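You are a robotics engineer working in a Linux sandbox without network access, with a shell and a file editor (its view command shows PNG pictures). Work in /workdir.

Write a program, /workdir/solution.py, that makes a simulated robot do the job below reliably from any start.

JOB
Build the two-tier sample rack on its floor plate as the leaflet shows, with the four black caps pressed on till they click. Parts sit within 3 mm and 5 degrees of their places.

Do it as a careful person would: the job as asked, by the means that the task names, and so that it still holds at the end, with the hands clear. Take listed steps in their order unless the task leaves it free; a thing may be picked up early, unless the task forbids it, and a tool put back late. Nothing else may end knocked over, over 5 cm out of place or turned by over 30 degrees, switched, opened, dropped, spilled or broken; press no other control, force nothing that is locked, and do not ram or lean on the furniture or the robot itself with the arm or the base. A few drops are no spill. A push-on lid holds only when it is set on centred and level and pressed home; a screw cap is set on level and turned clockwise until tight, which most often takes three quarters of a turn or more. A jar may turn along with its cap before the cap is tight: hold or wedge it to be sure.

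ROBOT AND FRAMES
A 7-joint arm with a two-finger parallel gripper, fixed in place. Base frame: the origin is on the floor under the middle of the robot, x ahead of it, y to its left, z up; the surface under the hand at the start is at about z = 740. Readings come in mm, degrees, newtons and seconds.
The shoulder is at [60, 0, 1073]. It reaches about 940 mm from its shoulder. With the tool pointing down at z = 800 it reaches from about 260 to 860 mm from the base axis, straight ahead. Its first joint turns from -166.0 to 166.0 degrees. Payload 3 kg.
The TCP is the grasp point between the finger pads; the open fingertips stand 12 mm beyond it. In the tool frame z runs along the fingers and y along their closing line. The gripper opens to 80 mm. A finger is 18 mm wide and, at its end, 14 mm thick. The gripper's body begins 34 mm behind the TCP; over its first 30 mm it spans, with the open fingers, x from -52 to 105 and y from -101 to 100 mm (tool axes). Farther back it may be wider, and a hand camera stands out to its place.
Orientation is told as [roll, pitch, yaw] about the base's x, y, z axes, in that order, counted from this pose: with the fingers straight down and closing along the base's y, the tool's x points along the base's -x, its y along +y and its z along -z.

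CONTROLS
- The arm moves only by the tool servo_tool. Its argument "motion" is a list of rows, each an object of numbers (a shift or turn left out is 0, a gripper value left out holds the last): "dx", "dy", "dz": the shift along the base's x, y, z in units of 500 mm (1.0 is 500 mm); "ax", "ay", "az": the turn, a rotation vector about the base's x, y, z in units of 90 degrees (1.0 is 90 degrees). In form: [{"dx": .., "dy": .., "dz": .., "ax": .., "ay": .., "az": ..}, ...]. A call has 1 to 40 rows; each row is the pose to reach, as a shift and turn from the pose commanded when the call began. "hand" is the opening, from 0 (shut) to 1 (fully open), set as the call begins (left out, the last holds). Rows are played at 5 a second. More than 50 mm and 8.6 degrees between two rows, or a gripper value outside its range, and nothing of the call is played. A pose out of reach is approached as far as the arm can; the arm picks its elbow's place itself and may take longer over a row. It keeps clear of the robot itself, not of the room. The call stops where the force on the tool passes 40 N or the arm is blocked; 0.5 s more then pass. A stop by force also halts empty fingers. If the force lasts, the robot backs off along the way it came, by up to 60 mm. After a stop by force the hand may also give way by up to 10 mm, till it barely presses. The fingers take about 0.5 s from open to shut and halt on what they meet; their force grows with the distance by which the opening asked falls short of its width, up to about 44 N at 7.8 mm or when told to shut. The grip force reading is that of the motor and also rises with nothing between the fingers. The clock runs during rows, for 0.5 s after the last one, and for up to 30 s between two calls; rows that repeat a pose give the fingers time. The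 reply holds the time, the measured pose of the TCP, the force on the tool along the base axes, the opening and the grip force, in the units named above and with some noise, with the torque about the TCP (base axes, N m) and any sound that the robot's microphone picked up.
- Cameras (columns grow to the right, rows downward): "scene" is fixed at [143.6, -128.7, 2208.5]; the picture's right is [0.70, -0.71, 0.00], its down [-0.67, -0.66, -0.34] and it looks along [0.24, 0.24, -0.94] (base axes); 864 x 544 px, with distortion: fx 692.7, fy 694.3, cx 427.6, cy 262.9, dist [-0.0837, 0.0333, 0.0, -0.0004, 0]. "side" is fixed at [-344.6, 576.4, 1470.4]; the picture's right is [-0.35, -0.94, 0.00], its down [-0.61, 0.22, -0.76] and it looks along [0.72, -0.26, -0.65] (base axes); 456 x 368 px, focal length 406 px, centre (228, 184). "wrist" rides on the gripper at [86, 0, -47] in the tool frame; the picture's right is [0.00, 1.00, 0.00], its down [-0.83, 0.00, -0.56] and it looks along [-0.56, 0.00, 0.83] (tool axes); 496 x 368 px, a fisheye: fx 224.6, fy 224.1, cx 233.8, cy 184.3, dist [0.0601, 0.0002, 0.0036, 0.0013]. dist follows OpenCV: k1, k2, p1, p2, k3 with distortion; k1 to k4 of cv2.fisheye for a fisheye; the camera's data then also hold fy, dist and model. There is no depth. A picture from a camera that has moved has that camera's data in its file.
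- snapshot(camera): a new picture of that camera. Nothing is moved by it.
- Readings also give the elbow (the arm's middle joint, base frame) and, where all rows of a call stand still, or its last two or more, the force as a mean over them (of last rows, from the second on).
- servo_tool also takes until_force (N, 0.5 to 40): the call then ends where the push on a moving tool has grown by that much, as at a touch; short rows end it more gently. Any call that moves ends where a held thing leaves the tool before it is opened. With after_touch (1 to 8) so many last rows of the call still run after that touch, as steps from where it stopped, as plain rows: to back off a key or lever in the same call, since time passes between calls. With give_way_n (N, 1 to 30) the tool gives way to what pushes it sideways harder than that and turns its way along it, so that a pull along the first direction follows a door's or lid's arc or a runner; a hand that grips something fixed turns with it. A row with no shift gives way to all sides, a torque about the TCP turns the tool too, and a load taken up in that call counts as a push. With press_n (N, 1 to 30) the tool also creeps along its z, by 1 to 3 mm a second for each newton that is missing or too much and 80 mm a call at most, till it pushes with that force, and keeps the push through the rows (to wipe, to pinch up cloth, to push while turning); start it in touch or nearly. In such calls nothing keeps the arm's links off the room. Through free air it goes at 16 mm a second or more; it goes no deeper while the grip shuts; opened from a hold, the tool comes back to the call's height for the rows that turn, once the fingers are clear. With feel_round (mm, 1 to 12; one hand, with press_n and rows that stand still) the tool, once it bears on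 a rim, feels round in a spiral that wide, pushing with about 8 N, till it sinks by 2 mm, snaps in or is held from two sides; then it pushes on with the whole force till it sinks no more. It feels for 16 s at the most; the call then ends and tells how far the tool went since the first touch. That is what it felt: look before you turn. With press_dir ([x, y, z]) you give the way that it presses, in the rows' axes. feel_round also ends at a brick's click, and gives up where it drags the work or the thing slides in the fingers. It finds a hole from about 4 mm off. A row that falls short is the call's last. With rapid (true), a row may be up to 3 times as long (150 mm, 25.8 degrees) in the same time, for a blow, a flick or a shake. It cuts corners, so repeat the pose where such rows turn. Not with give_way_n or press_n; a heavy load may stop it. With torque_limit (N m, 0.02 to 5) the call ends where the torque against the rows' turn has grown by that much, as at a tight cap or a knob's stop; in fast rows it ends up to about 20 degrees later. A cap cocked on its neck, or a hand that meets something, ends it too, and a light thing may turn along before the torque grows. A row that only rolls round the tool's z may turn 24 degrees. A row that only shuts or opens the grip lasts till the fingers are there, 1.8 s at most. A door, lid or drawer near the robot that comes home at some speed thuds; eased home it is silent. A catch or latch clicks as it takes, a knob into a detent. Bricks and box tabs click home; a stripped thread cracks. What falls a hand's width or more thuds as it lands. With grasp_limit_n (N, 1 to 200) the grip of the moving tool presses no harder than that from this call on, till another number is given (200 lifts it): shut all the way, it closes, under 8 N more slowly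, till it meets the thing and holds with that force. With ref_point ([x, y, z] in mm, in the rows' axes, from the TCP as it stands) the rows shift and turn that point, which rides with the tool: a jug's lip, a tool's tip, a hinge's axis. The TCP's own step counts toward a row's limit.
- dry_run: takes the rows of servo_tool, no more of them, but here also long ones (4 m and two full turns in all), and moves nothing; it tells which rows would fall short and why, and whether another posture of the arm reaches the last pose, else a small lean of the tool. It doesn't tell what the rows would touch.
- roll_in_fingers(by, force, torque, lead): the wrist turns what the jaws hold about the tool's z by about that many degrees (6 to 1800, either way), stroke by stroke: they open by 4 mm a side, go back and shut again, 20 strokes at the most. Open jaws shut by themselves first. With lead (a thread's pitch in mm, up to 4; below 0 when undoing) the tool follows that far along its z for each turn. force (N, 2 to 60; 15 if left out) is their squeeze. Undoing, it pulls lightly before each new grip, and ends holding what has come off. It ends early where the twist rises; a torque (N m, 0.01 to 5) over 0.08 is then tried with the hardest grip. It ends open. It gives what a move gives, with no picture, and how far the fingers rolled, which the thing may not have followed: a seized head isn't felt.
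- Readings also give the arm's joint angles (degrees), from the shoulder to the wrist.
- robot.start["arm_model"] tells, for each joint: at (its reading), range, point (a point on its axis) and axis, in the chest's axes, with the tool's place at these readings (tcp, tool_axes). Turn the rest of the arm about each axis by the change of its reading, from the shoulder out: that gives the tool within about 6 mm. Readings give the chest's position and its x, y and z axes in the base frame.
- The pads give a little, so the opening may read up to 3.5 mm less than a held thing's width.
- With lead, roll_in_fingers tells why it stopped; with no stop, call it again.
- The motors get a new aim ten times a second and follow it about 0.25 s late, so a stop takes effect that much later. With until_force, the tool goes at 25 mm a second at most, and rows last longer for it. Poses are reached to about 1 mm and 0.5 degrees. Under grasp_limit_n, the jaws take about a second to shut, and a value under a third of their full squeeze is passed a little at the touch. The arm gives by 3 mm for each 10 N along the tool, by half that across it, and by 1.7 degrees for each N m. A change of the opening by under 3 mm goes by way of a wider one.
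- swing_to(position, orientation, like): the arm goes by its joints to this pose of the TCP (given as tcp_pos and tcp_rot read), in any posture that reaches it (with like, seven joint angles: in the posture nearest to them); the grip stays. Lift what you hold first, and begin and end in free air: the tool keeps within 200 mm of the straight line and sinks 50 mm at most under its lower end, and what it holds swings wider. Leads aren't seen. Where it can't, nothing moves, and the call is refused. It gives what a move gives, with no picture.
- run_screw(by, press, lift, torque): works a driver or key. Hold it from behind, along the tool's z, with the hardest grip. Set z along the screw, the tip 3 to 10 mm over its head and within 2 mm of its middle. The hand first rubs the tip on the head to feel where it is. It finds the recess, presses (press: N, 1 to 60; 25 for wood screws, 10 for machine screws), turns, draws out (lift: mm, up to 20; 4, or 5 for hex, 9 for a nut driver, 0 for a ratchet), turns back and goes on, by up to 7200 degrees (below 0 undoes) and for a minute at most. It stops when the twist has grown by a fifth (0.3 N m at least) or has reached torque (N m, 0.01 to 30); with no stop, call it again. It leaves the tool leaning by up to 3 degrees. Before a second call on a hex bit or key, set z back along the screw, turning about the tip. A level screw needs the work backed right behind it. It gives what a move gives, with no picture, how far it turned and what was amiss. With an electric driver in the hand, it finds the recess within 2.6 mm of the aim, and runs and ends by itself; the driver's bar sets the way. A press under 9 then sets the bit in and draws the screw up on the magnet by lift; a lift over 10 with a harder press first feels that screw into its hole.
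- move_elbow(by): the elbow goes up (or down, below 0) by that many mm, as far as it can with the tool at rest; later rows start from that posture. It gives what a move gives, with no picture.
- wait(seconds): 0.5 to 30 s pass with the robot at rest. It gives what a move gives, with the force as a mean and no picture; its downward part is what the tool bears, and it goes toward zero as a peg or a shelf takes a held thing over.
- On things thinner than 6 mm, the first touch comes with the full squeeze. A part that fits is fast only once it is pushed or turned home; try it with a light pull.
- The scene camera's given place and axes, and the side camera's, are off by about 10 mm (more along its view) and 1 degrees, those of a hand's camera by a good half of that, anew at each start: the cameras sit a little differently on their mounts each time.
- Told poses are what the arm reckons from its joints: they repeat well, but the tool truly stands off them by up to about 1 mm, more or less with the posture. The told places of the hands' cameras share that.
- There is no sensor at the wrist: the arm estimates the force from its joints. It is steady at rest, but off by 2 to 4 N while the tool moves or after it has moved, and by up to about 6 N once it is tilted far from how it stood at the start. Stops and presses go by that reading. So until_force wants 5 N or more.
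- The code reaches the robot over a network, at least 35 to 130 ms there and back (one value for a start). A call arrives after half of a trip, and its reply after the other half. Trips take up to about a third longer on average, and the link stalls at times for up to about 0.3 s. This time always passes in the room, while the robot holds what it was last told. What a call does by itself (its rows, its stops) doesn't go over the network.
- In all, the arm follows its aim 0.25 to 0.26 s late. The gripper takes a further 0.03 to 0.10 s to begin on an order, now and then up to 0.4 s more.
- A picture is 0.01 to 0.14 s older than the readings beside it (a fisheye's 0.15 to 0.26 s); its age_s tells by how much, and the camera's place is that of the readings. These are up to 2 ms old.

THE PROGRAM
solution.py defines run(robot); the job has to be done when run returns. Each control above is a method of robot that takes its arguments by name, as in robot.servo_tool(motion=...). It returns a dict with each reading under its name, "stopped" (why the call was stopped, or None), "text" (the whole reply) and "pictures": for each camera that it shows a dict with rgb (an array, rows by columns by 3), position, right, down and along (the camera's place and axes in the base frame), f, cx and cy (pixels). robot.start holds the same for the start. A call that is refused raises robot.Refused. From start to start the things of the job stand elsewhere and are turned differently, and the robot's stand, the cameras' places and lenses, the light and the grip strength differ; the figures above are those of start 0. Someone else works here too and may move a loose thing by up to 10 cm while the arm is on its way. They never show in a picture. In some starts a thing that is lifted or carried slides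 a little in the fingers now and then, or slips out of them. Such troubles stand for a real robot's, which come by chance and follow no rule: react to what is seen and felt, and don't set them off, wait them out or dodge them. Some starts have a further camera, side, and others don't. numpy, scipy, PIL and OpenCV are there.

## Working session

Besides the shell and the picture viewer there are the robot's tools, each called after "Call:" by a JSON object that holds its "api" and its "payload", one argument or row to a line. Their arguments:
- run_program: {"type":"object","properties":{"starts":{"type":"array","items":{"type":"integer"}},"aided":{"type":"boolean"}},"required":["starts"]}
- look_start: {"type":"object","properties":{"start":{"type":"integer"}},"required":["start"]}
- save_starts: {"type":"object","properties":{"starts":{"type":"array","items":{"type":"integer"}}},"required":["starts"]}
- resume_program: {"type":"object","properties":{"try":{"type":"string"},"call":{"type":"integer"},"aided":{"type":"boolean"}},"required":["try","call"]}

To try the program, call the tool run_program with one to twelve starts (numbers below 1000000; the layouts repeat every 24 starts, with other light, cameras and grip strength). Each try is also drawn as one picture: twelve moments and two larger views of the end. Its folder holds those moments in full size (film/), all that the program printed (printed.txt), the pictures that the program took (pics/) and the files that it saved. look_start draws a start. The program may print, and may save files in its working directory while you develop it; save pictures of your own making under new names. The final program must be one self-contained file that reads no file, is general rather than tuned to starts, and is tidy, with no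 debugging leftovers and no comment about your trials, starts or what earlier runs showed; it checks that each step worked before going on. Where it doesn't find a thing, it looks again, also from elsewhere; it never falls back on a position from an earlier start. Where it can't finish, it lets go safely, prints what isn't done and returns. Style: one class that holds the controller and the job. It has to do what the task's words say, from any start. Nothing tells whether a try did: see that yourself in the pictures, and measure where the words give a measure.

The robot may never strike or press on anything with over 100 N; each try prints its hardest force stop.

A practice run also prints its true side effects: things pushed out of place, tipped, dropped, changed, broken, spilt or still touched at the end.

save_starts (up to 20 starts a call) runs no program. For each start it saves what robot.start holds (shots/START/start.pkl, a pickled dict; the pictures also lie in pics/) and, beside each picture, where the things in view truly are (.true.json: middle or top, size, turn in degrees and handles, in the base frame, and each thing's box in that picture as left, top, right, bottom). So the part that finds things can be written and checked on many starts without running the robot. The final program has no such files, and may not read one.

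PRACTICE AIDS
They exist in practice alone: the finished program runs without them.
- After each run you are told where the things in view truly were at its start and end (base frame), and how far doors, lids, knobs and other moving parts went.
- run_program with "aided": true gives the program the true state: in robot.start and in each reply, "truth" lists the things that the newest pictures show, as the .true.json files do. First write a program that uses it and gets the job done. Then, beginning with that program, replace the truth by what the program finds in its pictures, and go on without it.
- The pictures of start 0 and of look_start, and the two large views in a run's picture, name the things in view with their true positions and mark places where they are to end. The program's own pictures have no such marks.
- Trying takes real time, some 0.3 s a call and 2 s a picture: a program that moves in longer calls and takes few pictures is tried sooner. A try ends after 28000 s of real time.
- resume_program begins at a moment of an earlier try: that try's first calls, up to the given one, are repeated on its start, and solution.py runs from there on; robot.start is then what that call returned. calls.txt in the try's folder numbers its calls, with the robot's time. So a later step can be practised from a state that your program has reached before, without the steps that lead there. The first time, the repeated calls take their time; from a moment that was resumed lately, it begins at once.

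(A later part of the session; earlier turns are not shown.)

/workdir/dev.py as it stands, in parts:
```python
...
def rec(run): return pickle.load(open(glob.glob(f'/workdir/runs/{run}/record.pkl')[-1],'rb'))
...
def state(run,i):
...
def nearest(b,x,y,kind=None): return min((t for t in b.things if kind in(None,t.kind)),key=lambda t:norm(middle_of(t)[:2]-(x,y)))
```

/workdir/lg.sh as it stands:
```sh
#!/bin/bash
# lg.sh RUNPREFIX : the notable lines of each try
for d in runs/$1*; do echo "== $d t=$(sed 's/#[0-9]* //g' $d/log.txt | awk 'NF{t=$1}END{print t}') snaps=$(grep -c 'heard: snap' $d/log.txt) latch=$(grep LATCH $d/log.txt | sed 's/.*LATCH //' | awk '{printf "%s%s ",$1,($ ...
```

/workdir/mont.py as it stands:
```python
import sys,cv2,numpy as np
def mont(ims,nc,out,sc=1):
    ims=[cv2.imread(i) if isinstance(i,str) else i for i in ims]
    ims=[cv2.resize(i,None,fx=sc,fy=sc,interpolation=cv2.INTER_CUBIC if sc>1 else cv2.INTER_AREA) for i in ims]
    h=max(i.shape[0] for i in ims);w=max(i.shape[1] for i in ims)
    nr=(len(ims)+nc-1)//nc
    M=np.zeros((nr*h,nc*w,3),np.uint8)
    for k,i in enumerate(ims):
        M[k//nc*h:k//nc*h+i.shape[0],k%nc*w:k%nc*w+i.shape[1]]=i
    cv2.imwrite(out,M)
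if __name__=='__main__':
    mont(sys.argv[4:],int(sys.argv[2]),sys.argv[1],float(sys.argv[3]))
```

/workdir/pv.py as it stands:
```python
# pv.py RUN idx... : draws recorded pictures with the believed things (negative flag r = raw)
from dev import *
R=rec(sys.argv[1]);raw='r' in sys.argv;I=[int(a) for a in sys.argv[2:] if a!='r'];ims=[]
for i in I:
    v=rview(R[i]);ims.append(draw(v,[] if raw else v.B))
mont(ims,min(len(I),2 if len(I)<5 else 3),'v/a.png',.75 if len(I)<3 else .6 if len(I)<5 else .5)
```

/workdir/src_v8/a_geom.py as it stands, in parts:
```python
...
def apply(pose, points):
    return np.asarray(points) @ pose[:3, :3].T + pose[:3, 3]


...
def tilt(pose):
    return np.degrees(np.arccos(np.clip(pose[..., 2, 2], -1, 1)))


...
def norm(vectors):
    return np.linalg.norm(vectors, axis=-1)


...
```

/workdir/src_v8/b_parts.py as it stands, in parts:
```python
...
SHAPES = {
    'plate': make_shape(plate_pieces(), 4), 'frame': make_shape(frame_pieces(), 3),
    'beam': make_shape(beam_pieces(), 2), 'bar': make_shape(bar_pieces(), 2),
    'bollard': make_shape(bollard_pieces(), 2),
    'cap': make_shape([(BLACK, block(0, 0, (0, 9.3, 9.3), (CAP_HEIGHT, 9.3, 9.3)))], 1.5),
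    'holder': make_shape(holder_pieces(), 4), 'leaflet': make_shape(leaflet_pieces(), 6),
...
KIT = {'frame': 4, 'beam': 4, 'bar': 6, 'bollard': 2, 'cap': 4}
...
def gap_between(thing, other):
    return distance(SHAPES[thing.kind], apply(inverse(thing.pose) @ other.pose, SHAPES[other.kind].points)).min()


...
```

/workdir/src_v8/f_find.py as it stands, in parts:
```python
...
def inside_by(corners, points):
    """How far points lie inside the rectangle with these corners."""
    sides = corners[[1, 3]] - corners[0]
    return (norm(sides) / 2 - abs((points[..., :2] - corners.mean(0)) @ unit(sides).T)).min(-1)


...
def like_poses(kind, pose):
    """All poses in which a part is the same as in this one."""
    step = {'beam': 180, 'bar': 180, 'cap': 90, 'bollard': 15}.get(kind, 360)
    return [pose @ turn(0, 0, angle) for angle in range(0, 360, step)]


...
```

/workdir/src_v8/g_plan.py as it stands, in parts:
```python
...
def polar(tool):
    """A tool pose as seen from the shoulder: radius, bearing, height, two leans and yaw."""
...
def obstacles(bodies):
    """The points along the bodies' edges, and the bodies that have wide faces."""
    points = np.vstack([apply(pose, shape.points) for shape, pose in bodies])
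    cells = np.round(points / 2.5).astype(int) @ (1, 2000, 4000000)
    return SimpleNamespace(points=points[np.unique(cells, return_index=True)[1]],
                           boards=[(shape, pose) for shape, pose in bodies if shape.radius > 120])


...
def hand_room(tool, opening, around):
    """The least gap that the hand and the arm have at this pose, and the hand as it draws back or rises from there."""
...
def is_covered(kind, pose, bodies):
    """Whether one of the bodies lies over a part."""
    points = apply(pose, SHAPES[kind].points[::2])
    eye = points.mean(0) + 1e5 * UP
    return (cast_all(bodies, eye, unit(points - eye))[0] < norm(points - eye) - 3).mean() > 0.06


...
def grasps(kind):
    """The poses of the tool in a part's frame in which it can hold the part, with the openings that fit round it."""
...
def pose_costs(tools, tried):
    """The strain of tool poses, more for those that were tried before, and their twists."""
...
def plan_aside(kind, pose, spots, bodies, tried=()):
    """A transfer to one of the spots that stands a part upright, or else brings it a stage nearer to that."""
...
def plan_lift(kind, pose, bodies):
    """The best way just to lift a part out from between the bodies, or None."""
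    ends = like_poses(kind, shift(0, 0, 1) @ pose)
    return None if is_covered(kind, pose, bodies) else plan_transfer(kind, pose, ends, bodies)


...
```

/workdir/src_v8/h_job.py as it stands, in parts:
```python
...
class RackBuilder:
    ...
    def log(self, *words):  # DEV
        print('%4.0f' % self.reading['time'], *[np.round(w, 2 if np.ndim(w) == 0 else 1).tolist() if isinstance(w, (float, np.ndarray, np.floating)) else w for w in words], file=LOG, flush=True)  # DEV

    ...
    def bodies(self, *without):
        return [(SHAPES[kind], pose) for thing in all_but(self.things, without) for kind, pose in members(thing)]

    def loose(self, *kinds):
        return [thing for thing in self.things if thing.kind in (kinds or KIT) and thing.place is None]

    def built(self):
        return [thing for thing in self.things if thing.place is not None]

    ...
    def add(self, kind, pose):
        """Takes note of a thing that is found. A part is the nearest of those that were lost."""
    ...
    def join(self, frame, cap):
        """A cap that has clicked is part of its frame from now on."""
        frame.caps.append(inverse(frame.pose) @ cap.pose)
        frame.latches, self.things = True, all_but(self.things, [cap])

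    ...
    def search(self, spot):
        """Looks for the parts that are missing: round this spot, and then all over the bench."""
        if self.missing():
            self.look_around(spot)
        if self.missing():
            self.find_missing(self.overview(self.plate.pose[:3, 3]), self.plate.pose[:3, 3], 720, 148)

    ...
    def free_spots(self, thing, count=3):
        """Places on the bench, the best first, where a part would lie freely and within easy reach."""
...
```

View /workdir/v/a.png

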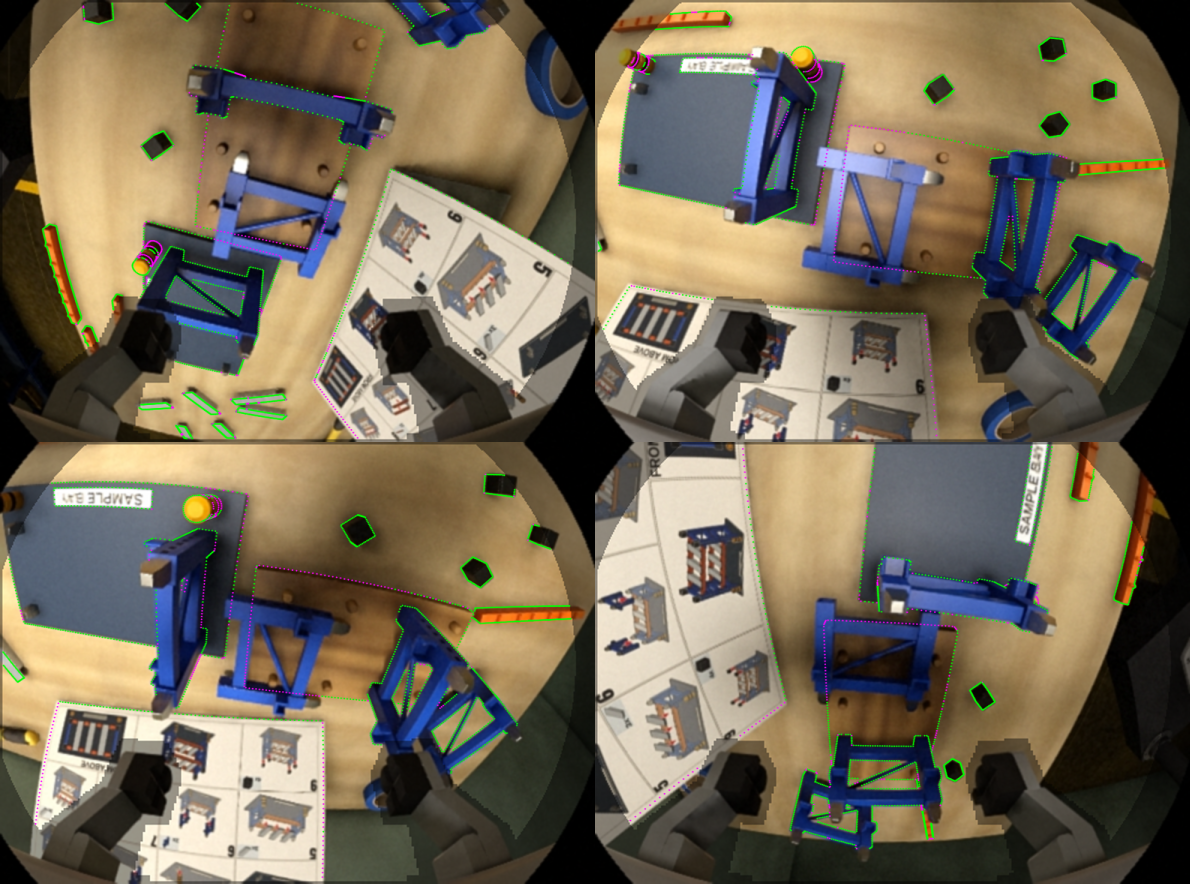

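```bash
cd /workdir && cat > t34.py <<'E'
from dev import *
b=state('038_start1014',89)
f=nearest(b,440,480,'frame');print(f.pose,tilt(f.pose))
for t in b.things: print(t.kind,t.place,t.pose[:3,3], round(gap_between(f,t)) if t is not f else '')
t0=time.time()
print('aside',b.plan_aside(f),time.time()-t0)
near=[o for o in b.loose() if o is not f and gap_between(f,o)<100]
print('aside wo near',b.plan_aside(f,*near),time.time()-t0)
print('aside wo all loose',b.plan_aside(f,*b.loose()),time.time()-t0)
p=plan_lift('frame',f.pose,b.bodies(f));print('lift',p and (polar(p.tool),p.cost,p.grasp.pose))
leaf=[t for t in b.things if t.kind=='leaflet']
p=b.plan_aside(f,*leaf);print('wo leaflet',p and (polar(p.tool),p.cost,p.end))
p=b.plan_aside(f,b.holder);print('wo holder',p and (polar(p.tool),p.cost,p.end))
p=b.plan_aside(f,*b.built());print('wo built',p and (polar(p.tool),p.cost,p.end))
print(b.free_spots(f,6))
print(is_covered('frame',f.pose,b.bodies(f)))
E
python3 t34.py
```

```text
[[  0.     0.75  -0.66 468.03]
 [ -0.     0.66   0.75 446.83]
 [  1.     0.     0.   763.8 ]
 [  0.     0.     0.     1.  ]] 89.99997130333146
plate None [511.07 300.01 740.  ] 4
leaflet None [611.95 487.   740.  ] 45
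holder None [354.33 539.25 740.  ] 0
frame None [288.84 695.66 740.  ] 139
frame None [328.12 564.62 755.23] 48
beam None [513.13  -2.48 740.  ] 266
beam None [127.89 635.29 740.  ] 150
beam None [483.97 131.93 740.  ] 146
beam None [343.56 135.96 740.  ] 230
bar None [763.06 230.32 740.  ] 317
bar None [730.74 100.5  740.  ] 351
bar None [891.87  26.75 740.  ] 528
bar None [704.15 -44.66 740.  ] 406
bar None [ 870.28 -105.56  740.  ] 550
bar None [830.23 191.5  740.  ] 414
cap None [102.44 538.3  740.  ] 201
cap None [143.61 460.88 740.  ] 162
cap None [295.32 428.66 740.  ] 68
cap None [201.59 531.49 740.  ] 119
bollard 0 [385.76 336.04 751.  ] 66
bollard 1 [531.51 171.24 751.  ] 210
frame None [613.59  30.02 740.  ] 292
frame None [468.03 446.83 763.8 ] 
aside None 10.43708610534668
aside wo near None 11.691284418106079
aside wo all loose None 12.802014112472534
lift None
wo leaflet None
wo holder (array([660.84,  51.12, 775.8 ,   0.  ,  -0.  ,  80.54]), np.float64(9.787442231681315), array([[ -0.  ,  -0.  ,   1.  , 195.07],
       [  0.  ,  -1.  ,  -0.  , 348.01],
       [  1.  ,   0.  ,   0.  , 748.8 ],
       [  0.  ,   0.  ,   0.  ,   1.  ]]))
wo built None
[array([ 767.07, -131.99,  740.  ]), array([223.07, 412.01, 740.  ]), array([783.07, -19.99, 740.  ]), array([ 47.07, 588.01, 740.  ]), array([255.07, 348.01, 740.  ]), array([143.07, 700.01, 740.  ])]
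False
```

```bash
cd /workdir && cat src/b_parts.py
```

```text
# ---------------------------------------------------------------- the kit and the hand

BENCH, BLUE, ORANGE, YELLOW, BLACK, GREY, SLATE, WHITE, WOOD, STEEL = range(10)
BENCH_Z = 740.0
PLATE_TOP, HOLDER_TOP = 11.0, 15.0
POST_X, POST_Y, RACK_Y, PIN_Y = 110.0, 50.0, 10.0, -70.0
TIER, RAIL_TOP, POCKET_FLOOR, POCKET_PLAY, SLOT_PITCH = 100.0, 96.0, 68.0, 14.0, 58.0
PIN_TOP, SPIGOT_HEIGHT, CAP_HEIGHT = 33.0, 20.0, 24.0
BAR_FACES = np.array([(0, 0, 1), (0, 0, -1), (0, 0, -1), (-1, 0, 0), (0, 0, -1), (1, 0, 0), (0, 0, 0), (0, 0, 0)])


def spigot(x, y, z):
    return STEEL, block(x, y, (z, 6, 6), (z + 14, 6, 6), (z + SPIGOT_HEIGHT, 3.5, 3.5))


def plate_pieces():
    pieces = [(SLATE, box((-140, 140), (-85, 85), (3, PLATE_TOP))),
              (WHITE, box((-56, 56), (-80, -62), (PLATE_TOP, PLATE_TOP + 0.3)))]
    for x in (-POST_X, POST_X):
        pieces += [spigot(x, RACK_Y + y, PLATE_TOP) for y in (-POST_Y, POST_Y)]
        pieces.append((STEEL, rod(x, PIN_Y, (PLATE_TOP, 5), (PIN_TOP, 5), sides=8)))
    return pieces


def frame_pieces():
    """An end frame stands on z = 0 with its posts along y and its pockets toward +x."""
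    brace = apply(shift(0, 0, 56) @ turn(-60.7), rod(0, 0, (-47, 2.5), (47, 2.5), sides=6))
    pieces = [(BLUE, brace)] + [(BLUE, box((-6, 6), (-42, 42), z)) for z in ((16.5, 30.5), (82, RAIL_TOP))]
    for y in (-POST_Y, POST_Y):
        pieces += [(BLUE, block(0, y, (0, 8.8, 8.8), (TIER, 8.8, 8.8))), spigot(0, y, TIER),
                   (BLUE, box((8.5, 22), (y - 9.5, y + 9.5), (65, POCKET_FLOOR)))]
        pieces += [(BLUE, box((8.5, 22), (y + 7 * side, y + 9.5 * side), (67, 79))) for side in (-1, 1)]
    return pieces


def beam_pieces():
    ribs = [slot * SLOT_PITCH + side for slot in (-1, 0, 1) for side in (-17, 17)]
    return [(ORANGE, block(0, 0, (0, 97, 5), (3, 99.7, 6), (18, 99.7, 6)))] + [
        (ORANGE, block(x, 0, (17.5, 3.2, 5.9), (23, 0.7, 3.5))) for x in ribs]


def bar_pieces():
    """A bar has a skin on each face, in the order of BAR_FACES."""
    skins = [box((-13, 13), (-56, 56), (15.8, 16)), box((-12, 12), (-42, 42), (0, 0.2))]
    for side in (-1, 1):
        skins += [box((-13, 13), (42 * side, 56 * side), (13.3, 13.5)),
                  box((12 * side, 12.5 * side), (-42, 42), (0.2, 15.8))]
    return [(GREY, skin) for skin in skins] + [(STEEL, box((-12.4, 12.4), (-55.9, 55.9), (13.5, 15.8))),
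                                               (STEEL, box((-12, 12), (-41.9, 41.9), (0.2, 13.5)))]


def bollard_pieces():
    bands = [(YELLOW, 0, 12), (BLACK, 12, 18), (YELLOW, 18, 30), (BLACK, 30, 36)]
    return [(colour, rod(0, 0, (low, 10), (high, 10))) for colour, low, high in bands] + [
        (YELLOW, rod(0, 0, (36, 10), (42.5, 10), (46, 6)))]


def holder_pieces():
    return [(WOOD, box((-120, 120), (-70, 70), (0, HOLDER_TOP)))] + [
        (STEEL, block(x, y, (HOLDER_TOP, 9, 1.5), (HOLDER_TOP + 8, 9, 1.5)))
        for x in (-93, -31, 31, 93) for y in (-POST_Y, POST_Y)]


def leaflet_pieces():
    """The leaflet leans back, toward +y, on a prop."""
    return [(WHITE, apply(turn(-30), box((-210, 210), (0, 2), (2, 305)))),
            (STEEL, np.vstack([box((-205, 205), (8, 240), [0]), box((-205, 205), [155], [255])]))]


SHAPES = {
    'plate': make_shape(plate_pieces(), 4), 'frame': make_shape(frame_pieces(), 3),
    'beam': make_shape(beam_pieces(), 2), 'bar': make_shape(bar_pieces(), 2),
    'bollard': make_shape(bollard_pieces(), 2),
    'cap': make_shape([(BLACK, block(0, 0, (0, 9.3, 9.3), (CAP_HEIGHT, 9.3, 9.3)))], 1.5),
    'holder': make_shape(holder_pieces(), 4), 'leaflet': make_shape(leaflet_pieces(), 6),
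}
KIT = {'frame': 4, 'beam': 4, 'bar': 6, 'bollard': 2, 'cap': 4}
# The turns in which a thing can come to rest; in the first it is upright.
RESTS = {
    'frame': [turn(), turn(0, -90), turn(0, 79), turn(0, 90), turn(0, 101), turn(0, -79), turn(0, -101),
              turn(9), turn(-9), turn(0, 25), turn(0, -25), turn(90), turn(-90)],
    'beam': [turn(), turn(90)], 'bar': [turn(), turn(0, 90), turn(0, 180)],
    'bollard': [turn(), turn(0, 90), turn(0, 180)], 'cap': [turn(), turn(0, 90)],
}
# Turns all round, for a part that has fallen against other things.
ASKEW = {
    'frame': [turn(0, pitch) @ turn(roll) for pitch in range(-75, 76, 15)
              for roll in range(0, 360, 15 + abs(pitch) // 5)],
    'beam': [turn(0, pitch) @ turn(roll) for pitch in range(0, 91, 6) for roll in range(0, 360, 45)],
    'bar': [turn(pitch) @ turn(0, roll) for pitch in range(0, 90, 10) for roll in range(0, 360, 30)],
    'bollard': [turn(0, pitch) for pitch in range(15, 180, 15)],
    'cap': [turn(0, pitch) @ turn(0, 0, roll) for pitch in (30, 60, 90) for roll in (0, 30, 60)],
}


def make_thing(kind, pose):
    """A thing on the bench. place is its number among the rack's places; latches and caps are for frames."""
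    return SimpleNamespace(kind=kind, pose=pose, place=None, seen_closely=False, latches=None, caps=[])


def members(thing):
    """The kind and pose of a thing and of each cap that has clicked onto it."""
    return [(thing.kind, thing.pose)] + [('cap', thing.pose @ cap) for cap in thing.caps]


def all_but(things, without):
    return [thing for thing in things if all(thing is not other for other in without)]


def middle_of(thing):
    return apply(thing.pose, SHAPES[thing.kind].middle)


def gap_between(thing, other):
    return distance(SHAPES[thing.kind], apply(inverse(thing.pose) @ other.pose, SHAPES[other.kind].points)).min()


@lru_cache(maxsize=None)
def hand_shape(opening):
    """The gripper and its camera in the tool frame."""
    pieces = [block(0, 0, (-34, 18, 101), (-70, 28, 104), (-100, 32, 104)), box((-52, -20), (-14, 14), (-100, -38)),
              box((72, 106), (-14, 14), (-75, -42)), box((0, 100), (-8, 8), (-125, -62)),
              box((-25, 25), (-90, 90), (-160, -100)), rod(0, 0, (-100, 50), (-290, 60), sides=8)]
    for side in (-1, 1):
        inner = side * opening / 2
        pieces += [box((-9, 9), (inner, inner + side * 14.5), (-7, 12)),
                   np.vstack([box((-9, 9), (inner + side * 9, inner + side * 15), [-7]),
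                              box((-11, 11), (inner + side * 9, inner + side * 26.5), (-34, -26))])]
    return make_shape([(STEEL, piece) for piece in pieces], 6)
```

```bash
cd /workdir && cat > t35.py <<'E'
from dev import *
b=state('038_start1014',89)
f=nearest(b,440,480,'frame')
opts=grasps('frame');starts=np.array(like_poses('frame',f.pose))
takes=starts[:,None]@[g.pose for g in opts]
c,_=pose_costs(takes,())
print(len(opts),(c<np.inf).sum())
others=[t for t in b.things if t is not f and gap_between(f,t)<120]
ar=[obstacles([(SHAPES[t.kind],t.pose)]) for t in others]
print([t.kind for t in others])
rows=[]
for s,n in zip(*np.nonzero(c<np.inf)):
    g=opts[n];gaps=[hand_room(takes[s,n],g.openings[-1],a) for a in ar]
    rows.append((min(gaps),g.pose[:3,3],polar(takes[s,n]),np.array(gaps)))
rows.sort(key=lambda r:-r[0])
for r in rows[:25]: print(r[1],r[2].round(),r[3].round(1))
E
python3 t35.py
```

```text
1984 98
['plate', 'leaflet', 'holder', 'frame', 'cap', 'cap', 'bollard']
[12. 50. 46.] [661.  51. 776.   0.  -0. -99.] [12.   3.7  0.8 11.  12.  12.  12. ]
[12. 50. 46.] [661.  51. 776.   0.  -0.  81.] [12.   3.7  0.8 12.  12.  12.  12. ]
[12. 50. 52.] [ 662.   52.  776.    0.   -0. -100.] [12.   2.9  0.8  5.4 12.  12.  12. ]
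[12. 50. 52.] [662.  52. 776.   0.  -0.  80.] [12.   2.9  0.8 12.  12.  12.  12. ]
[11.59 50.   42.89] [660.  51. 775.  15.  -2. -99.] [12.   6.5  0.7 12.  12.  12.  12. ]
[11.59 50.   42.89] [660.  51. 775.  15.  -2.  81.] [12.   6.5  0.7 12.  12.  12.  12. ]
[ 6.   50.   -0.39] [655.  47. 770.  60.  -6. -95.] [ 5.1 -0.8 12.  12.  12.  12.  12. ]
[11.59 50.   55.11] [662.  52. 775. -15.   3.  80.] [12.  -0.8 -0.5 12.  12.  12.  12. ]
[11.59 50.   48.89] [ 661.   51.  775.   15.   -3. -100.] [12.   5.7 -0.9 12.  12.  12.  12. ]
[11.59 50.   48.89] [661.  51. 775.  15.  -3.  80.] [12.   5.7 -0.9 12.  12.  12.  12. ]
[11.59 50.   49.11] [661.  51. 775. -15.   3.  80.] [12.  -0.5 -0.9 12.  12.  12.  12. ]
[ 11.59 -50.    54.89] [564.  54. 775.  15.  -3.  78.] [12. 12. -1. 12. 12. 12. 12.]
[ 11.59 -50.    54.89] [ 564.   54.  775.   15.   -3. -102.] [12.  12.  -1.  11.3 12.  12.  12. ]
[11.59 50.   43.11] [660.  51. 775. -15.   2.  81.] [12.   0.3 -1.2 12.  12.  12.  12. ]
[10.39 50.   46.  ] [661.  51. 774. -30.   5.  81.] [12.  -1.  -2.1 12.  12.  12.  12. ]
[10.39 50.   52.  ] [ 662.   52.  774.   30.   -5. -100.] [12.   2.1 -2.1 12.  12.  12.  12. ]
[10.39 50.   52.  ] [662.  52. 774.  30.  -5.  80.] [12.   2.1 -2.1 12.  12.  12.  12. ]
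[ 9. 50. 46.] [661.  51. 773.   0.  -0. -99.] [12.   2.2 -2.2 11.  12.  12.  12. ]
[ 9. 50. 46.] [661.  51. 773.   0.  -0.  81.] [12.   2.2 -2.2 12.  12.  12.  12. ]
[ 9. 50. 52.] [ 662.   52.  773.    0.   -0. -100.] [12.   1.4 -2.2  5.4 12.  12.  12. ]
[ 9. 50. 52.] [662.  52. 773.   0.  -0.  80.] [12.   1.4 -2.2 12.  12.  12.  12. ]
[ 8.69 50.   43.67] [660.  51. 772.  15.  -2. -99.] [12.   4.9 -2.3 12.  12.  12.  12. ]
[ 8.69 50.   43.67] [660.  51. 772.  15.  -2.  81.] [12.   4.9 -2.3 12.  12.  12.  12. ]
[10.39 50.   46.  ] [661.  51. 774.  30.  -5. -99.] [12.   2.9 -2.5 12.  12.  12.  12. ]
[10.39 50.   46.  ] [661.  51. 774.  30.  -5.  81.] [12.   2.9 -2.5 12.  12.  12.  12. ]
```

```bash
cd /workdir && python3 pv.py 038_start1013 81 82 83 84; python3 - <<'E'
from dev import *
R=rec('038_start1013');print(R[81]['bench'])
E
grep -n -B2 -A3 " 87[0-9]\." runs/038_start1013/calls.txt | cut -c1-200 | head -20
```

```text
[[-166.77  609.2 ]
 [ 751.23 -308.8 ]
 [1207.23  147.2 ]
 [ 289.23 1065.2 ]]
391-391 864.0 s snapshot
392-392 868.5 s servo_tool
393:393 870.0 s servo_tool
394:394 871.4 s servo_tool
395:395 873.5 s servo_tool
396:396 874.9 s servo_tool
397:397 875.7 s servo_tool
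398:398 879.4 s servo_tool
399:399 879.5 s snapshot
400-400 882.9 s servo_tool
401-401 883.0 s snapshot
402-402 884.9 s servo_tool
```

View /workdir/v/a.png

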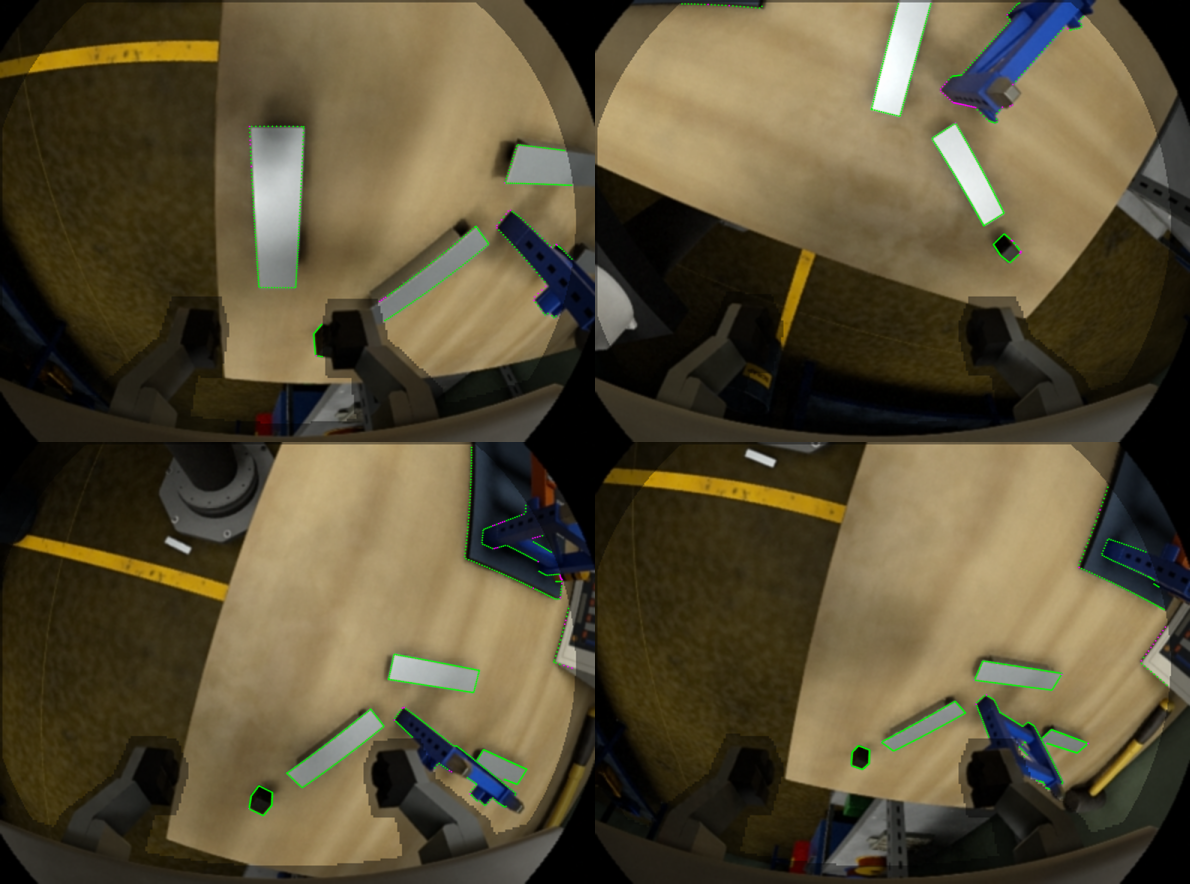

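```bash
cd /workdir && cat > t36.py <<'E'
import glob,re,numpy as np
rows=[]
for d in sorted(glob.glob('runs/0[2-3]*')):
    try: L=[re.sub(r'#\d+ +','',l) for l in open(d+'/log.txt')]
    except: continue
    pick=None;inj=False
    for i,l in enumerate(L):
        if ' PICK ' in l:
            m=re.search(r'PICK (\w+) tilt \S+ \[([^\]]*)\]',l)
            if m: p=[float(x) for x in m[2].split(',')];pick=(m[1],np.array([60+p[0]*np.cos(np.radians(p[1])),p[0]*np.sin(np.radians(p[1])),p[2]]));inj=False
        if ' width ' in l: tw=float(l.split()[0])
        if 'INJECT' in l: inj=True
        if 'slipped out' in l and not inj and pick:
            st=[x for x in L[i-3:i] if 'left the tool' in x or 'thud' in x]
            m=re.search(r'\[([^\]]*)\]',st[-1]) if st else None
            s=np.array([float(x) for x in m[1].split(',')]) if m else np.full(3,np.nan)
            f=[x for x in L[i:i+12] if 'found '+pick[0] in x]
            fp=np.array([float(x) for x in re.search(r'\[([^\]]*)\]',f[0])[1].split(',')]) if f else np.full(3,np.nan)
            rows.append((d[5:],pick[0],float(l.split()[0])-tw,np.linalg.norm((s-pick[1])[:2]),s[2]-pick[1][2],np.linalg.norm((fp-pick[1])[:2]),np.linalg.norm((fp-s)[:2])))
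print(len(rows))
for r in sorted(rows,key=lambda r:r[1]): print('%-14s %-7s dt %2.0f  moved %4.0f up %4.0f  found from pick %4.0f from stop %4.0f'%r)
E
python3 t36.py
```

```text
59
024_start12    bar     dt  1  moved  nan up  nan  found from pick    3 from stop  nan
024_start12    bar     dt  4  moved  nan up  nan  found from pick  288 from stop  nan
024_start12    bar     dt  5  moved  287 up  233  found from pick  375 from stop   98
024_start2     bar     dt  4  moved  259 up  246  found from pick  376 from stop  126
027_start12    bar     dt  4  moved  419 up  246  found from pick  nan from stop  nan
027_start18    bar     dt  4  moved  336 up  230  found from pick  246 from stop  124
027_start20    bar     dt  1  moved  nan up  nan  found from pick   93 from stop  nan
027_start20    bar     dt  4  moved  257 up  147  found from pick  103 from stop  155
030_start2     bar     dt  7  moved    4 up  105  found from pick   72 from stop   71
030_start3     bar     dt  4  moved  258 up  146  found from pick  223 from stop   63
030_start3     bar     dt  3  moved  122 up  135  found from pick   54 from stop   69
031_start19    bar     dt  5  moved  263 up -106  found from pick  263 from stop    1
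033_start50    bar     dt  3  moved  119 up  203  found from pick   39 from stop   80
033_start57    bar     dt  3  moved  112 up  146  found from pick    4 from stop  111
034_start62    bar     dt  5  moved  443 up  146  found from pick  273 from stop  176
034_start62    bar     dt  4  moved  228 up  246  found from pick  106 from stop  148
034_start62    bar     dt  3  moved  177 up  145  found from pick   21 from stop  167
036_start1003  bar     dt  3  moved  119 up  141  found from pick    9 from stop  120
038_start1011  bar     dt  4  moved  300 up  147  found from pick  146 from stop  156
038_start1013  bar     dt  4  moved  124 up  135  found from pick  nan from stop  nan
027_start12    beam    dt  3  moved   17 up   48  found from pick   20 from stop   29
027_start18    beam    dt  4  moved  140 up  245  found from pick   19 from stop  150
027_start18    beam    dt  4  moved  153 up  184  found from pick   33 from stop  124
030_start3     beam    dt  7  moved  nan up  nan  found from pick  307 from stop  nan
030_start3     beam    dt  1  moved  nan up  nan  found from pick   58 from stop  nan
031_start16    beam    dt  3  moved    1 up  161  found from pick   19 from stop   20
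031_start19    beam    dt  4  moved   45 up  161  found from pick   46 from stop   16
033_start50    beam    dt  4  moved   43 up  245  found from pick   17 from stop   36
033_start57    beam    dt  1  moved  nan up  nan  found from pick   20 from stop  nan
033_start57    beam    dt  4  moved  275 up  243  found from pick  115 from stop  160
034_start59    beam    dt  3  moved   85 up  246  found from pick   59 from stop   54
036_start67    beam    dt  3  moved   57 up  196  found from pick   47 from stop   33
037_start1008  beam    dt  3  moved    1 up   97  found from pick   19 from stop   19
038_start1011  beam    dt  3  moved  143 up  147  found from pick   11 from stop  133
038_start1011  beam    dt  5  moved  nan up  nan  found from pick   97 from stop  nan
024_start2     bollard dt  5  moved  249 up   51  found from pick  218 from stop   31
027_start18    bollard dt  3  moved    1 up  121  found from pick    1 from stop    3
033_start50    bollard dt  5  moved  424 up  137  found from pick  243 from stop  183
034_start59    bollard dt  2  moved  nan up  nan  found from pick    2 from stop  nan
038_start1014  bollard dt  1  moved  nan up  nan  found from pick   33 from stop  nan
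031_start19    cap     dt 19  moved  nan up  nan  found from pick 1016 from stop  nan
031_start19    cap     dt  3  moved  218 up  124  found from pick   52 from stop  167
033_start51    cap     dt  5  moved  272 up  187  found from pick  174 from stop  135
036_start1001  cap     dt  5  moved  286 up  247  found from pick  210 from stop   77
036_start67    cap     dt  4  moved  320 up  247  found from pick  202 from stop  122
037_start1010  cap     dt 104  moved  983 up   60  found from pick  883 from stop  147
024_start12    frame   dt  6  moved  nan up  nan  found from pick  680 from stop  nan
030_start1     frame   dt  2  moved  nan up  nan  found from pick   89 from stop  nan
030_start1     frame   dt  4  moved   62 up  147  found from pick   26 from stop   35
030_start2     frame   dt  1  moved  nan up  nan  found from pick    7 from stop  nan
031_start12    frame   dt  3  moved   84 up  118  found from pick    9 from stop   93
033_start50    frame   dt  2  moved  nan up  nan  found from pick    1 from stop  nan
033_start57    frame   dt  1  moved  nan up  nan  found from pick    3 from stop  nan
034_start62    frame   dt  3  moved  101 up  149  found from pick   27 from stop   98
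036_start1001  frame   dt  3  moved  128 up  135  found from pick   31 from stop  115
036_start1002  frame   dt  8  moved  403 up   28  found from pick  344 from stop   61
036_start1004  frame   dt  4  moved  181 up  142  found from pick    4 from stop  177
037_start1008  frame   dt  4  moved  189 up  136  found from pick   93 from stop   98
038_start1011  frame   dt  8  moved  464 up   59  found from pick  386 from stop   84
```

```bash
cd /workdir && N=40 ./lg.sh 027_start12 | cut -c1-110; grep -n "def inside_by" -A8 src/*.py; cat > t37.py <<'E'
from dev import *
seen=set();allv=[]
for d in sorted(glob.glob('runs/03[34678]*')):
    run=d[5:];s=int(run.split('start')[1])%24
    if s in seen: continue
    try: R=rec(run)
    except Exception: continue
    i=next(i for i,r in enumerate(R) if r.get('clutter') is not None)
    r=R[i];seen.add(s)
    v=sorted((float(inside_by(r['bench'],apply(p,SHAPES[k].middle)[None])[0]),k) for k,p,_ in r['things'] if k in KIT)
    allv+=[a for a,_ in v]
    print(run,s,' '.join('%s%d'%(k[:2],a) for a,k in v[:8]))
print(np.percentile(allv,[5,10,20,30,50]))
E
python3 t37.py
```

```text
== runs/027_start12 t=3741 snaps=0 latch=0.0 1.3 1.2  Not done: 1 x bar, 4 x cap
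 155 aside frame None [404, -601, 740] 0.0
 320 aside bar None [393, 314, 740] 0.0
 355 aside bar None [457, 330, 740] 0.0
 456 aside beam None [409, -612, 740] 0.0
 718 TROUBLE a beam slipped out of the fingers 
#76  743 found beam [333, -22, 740] 0.0 rack 195
 833 TROUBLE a bar slipped out of the fingers 
 852 missing {'bar': 1}
 886 missing {'bar': 1}
#103  938 missing {'bar': 1}
1030 missing {'bar': 1}
#119 1070 missing {'bar': 1}
#124 1102 missing {'bar': 1}
#129 1141 missing {'bar': 1}
#134 1174 missing {'bar': 1}
#139 1205 missing {'bar': 1}
#144 1240 missing {'bar': 1}
#149 1270 missing {'bar': 1}
#154 1300 missing {'bar': 1}
#159 1330 missing {'bar': 1}
#164 1352 missing {'bar': 1}
#169 1384 missing {'bar': 1}
#174 1406 found bar [600, 29, 771] 180 rack 131
#179 1429 missing {'bar': 1}
1462 missing {'bar': 1}
#189 1507 missing {'bar': 1}
#194 1541 missing {'bar': 1}
#199 1574 missing {'bar': 1}
#204 1603 missing {'bar': 1}
#209 1638 missing {'bar': 1}
#214 1666 missing {'bar': 1}
#219 1693 found bar [602, 35, 755] 0.0 rack 137
1708 TROUBLE a bar is not where it was 
1727 missing {'bar': 1}
1759 missing {'bar': 1}
#240 1813 missing {'bar': 1}
1850 missing {'bar': 1}
#250 1889 missing {'bar': 1}
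#255 1928 missing {'bar': 1}
#260 1961 missing {'bar': 1}
src/f_find.py:72:def inside_by(corners, points):
src/f_find.py-73-    """How far points lie inside the rectangle with these corners."""
src/f_find.py-74-    sides = corners[[1, 3]] - corners[0]
src/f_find.py-75-    return (norm(sides) / 2 - abs((points[..., :2] - corners.mean(0)) @ unit(sides).T)).min(-1)
src/f_find.py-76-
src/f_find.py-77-
src/f_find.py-78-def carve(views, centre, radius, height, bench):
src/f_find.py-79-    """A grid over the bench that tells for each colour how sure the views are that a cell is filled with it."""
src/f_find.py-80-    ground = ground_grid(centre, radius, BENCH_Z + CELL / 2)
033_start49 1 be55 ba65 be75 ca97 bo107 be113 ba140 be154
033_start50 2 ca38 be44 be58 ba84 be116 bo117 be127 ca139
033_start51 3 be36 ca61 be65 ba93 fr98 ca113 ca134 be143
033_start52 4 be33 bo66 be87 ba95 be100 ba113 ca126 ca138
033_start54 6 be20 be42 bo43 be63 bo94 ca99 ba111 be116
033_start55 7 bo41 be44 be56 ca74 bo97 be98 be110 ca117
033_start57 9 be52 be67 ca76 fr108 be116 bo122 be124 ba126
034_start58 10 ca16 bo35 be44 be56 ca70 ca110 be112 bo125
034_start59 11 bo14 ba30 ca33 fr36 be53 be102 be105 be116
034_start60 12 be44 be65 ba92 ca97 ca114 ba140 be145 bo152
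034_start61 13 ca23 be27 bo63 be69 ca74 be79 ca99 ba124
034_start62 14 be21 bo24 be29 be56 ca78 ca81 ba94 ba123
034_start63 15 be40 ca49 be77 ca93 ca127 be128 ca134 ba135
036_start1000 16 be45 bo61 be72 ba85 be97 ba108 bo128 be133
036_start1001 17 be48 be68 bo80 ca110 ba114 be149 fr166 ca187
036_start1002 18 be37 be46 bo69 be80 bo96 ca103 ba105 ba123
036_start1003 19 be65 ca89 be95 ba103 ba125 be134 be149 ca162
036_start1004 20 ca31 be32 be59 ba78 be89 ba97 fr99 ca108
037_start1005 21 be44 fr50 ca64 be91 bo105 ba112 ca116 be132
037_start1006 22 be20 ca31 ca50 be54 bo85 ba103 be135 be139
037_start1007 23 be33 be79 ca88 be98 bo107 ca112 ca131 ba139
037_start1008 0 be46 fr64 be70 ba83 ba111 be120 be122 ca140
038_start1013 5 ba48 ca48 be55 be89 bo106 ba121 be124 be127
038_start1016 8 bo24 ca36 ca48 be67 be68 ca129 fr140 be141
[ 41.52  56.07  93.   116.51 161.49]
```

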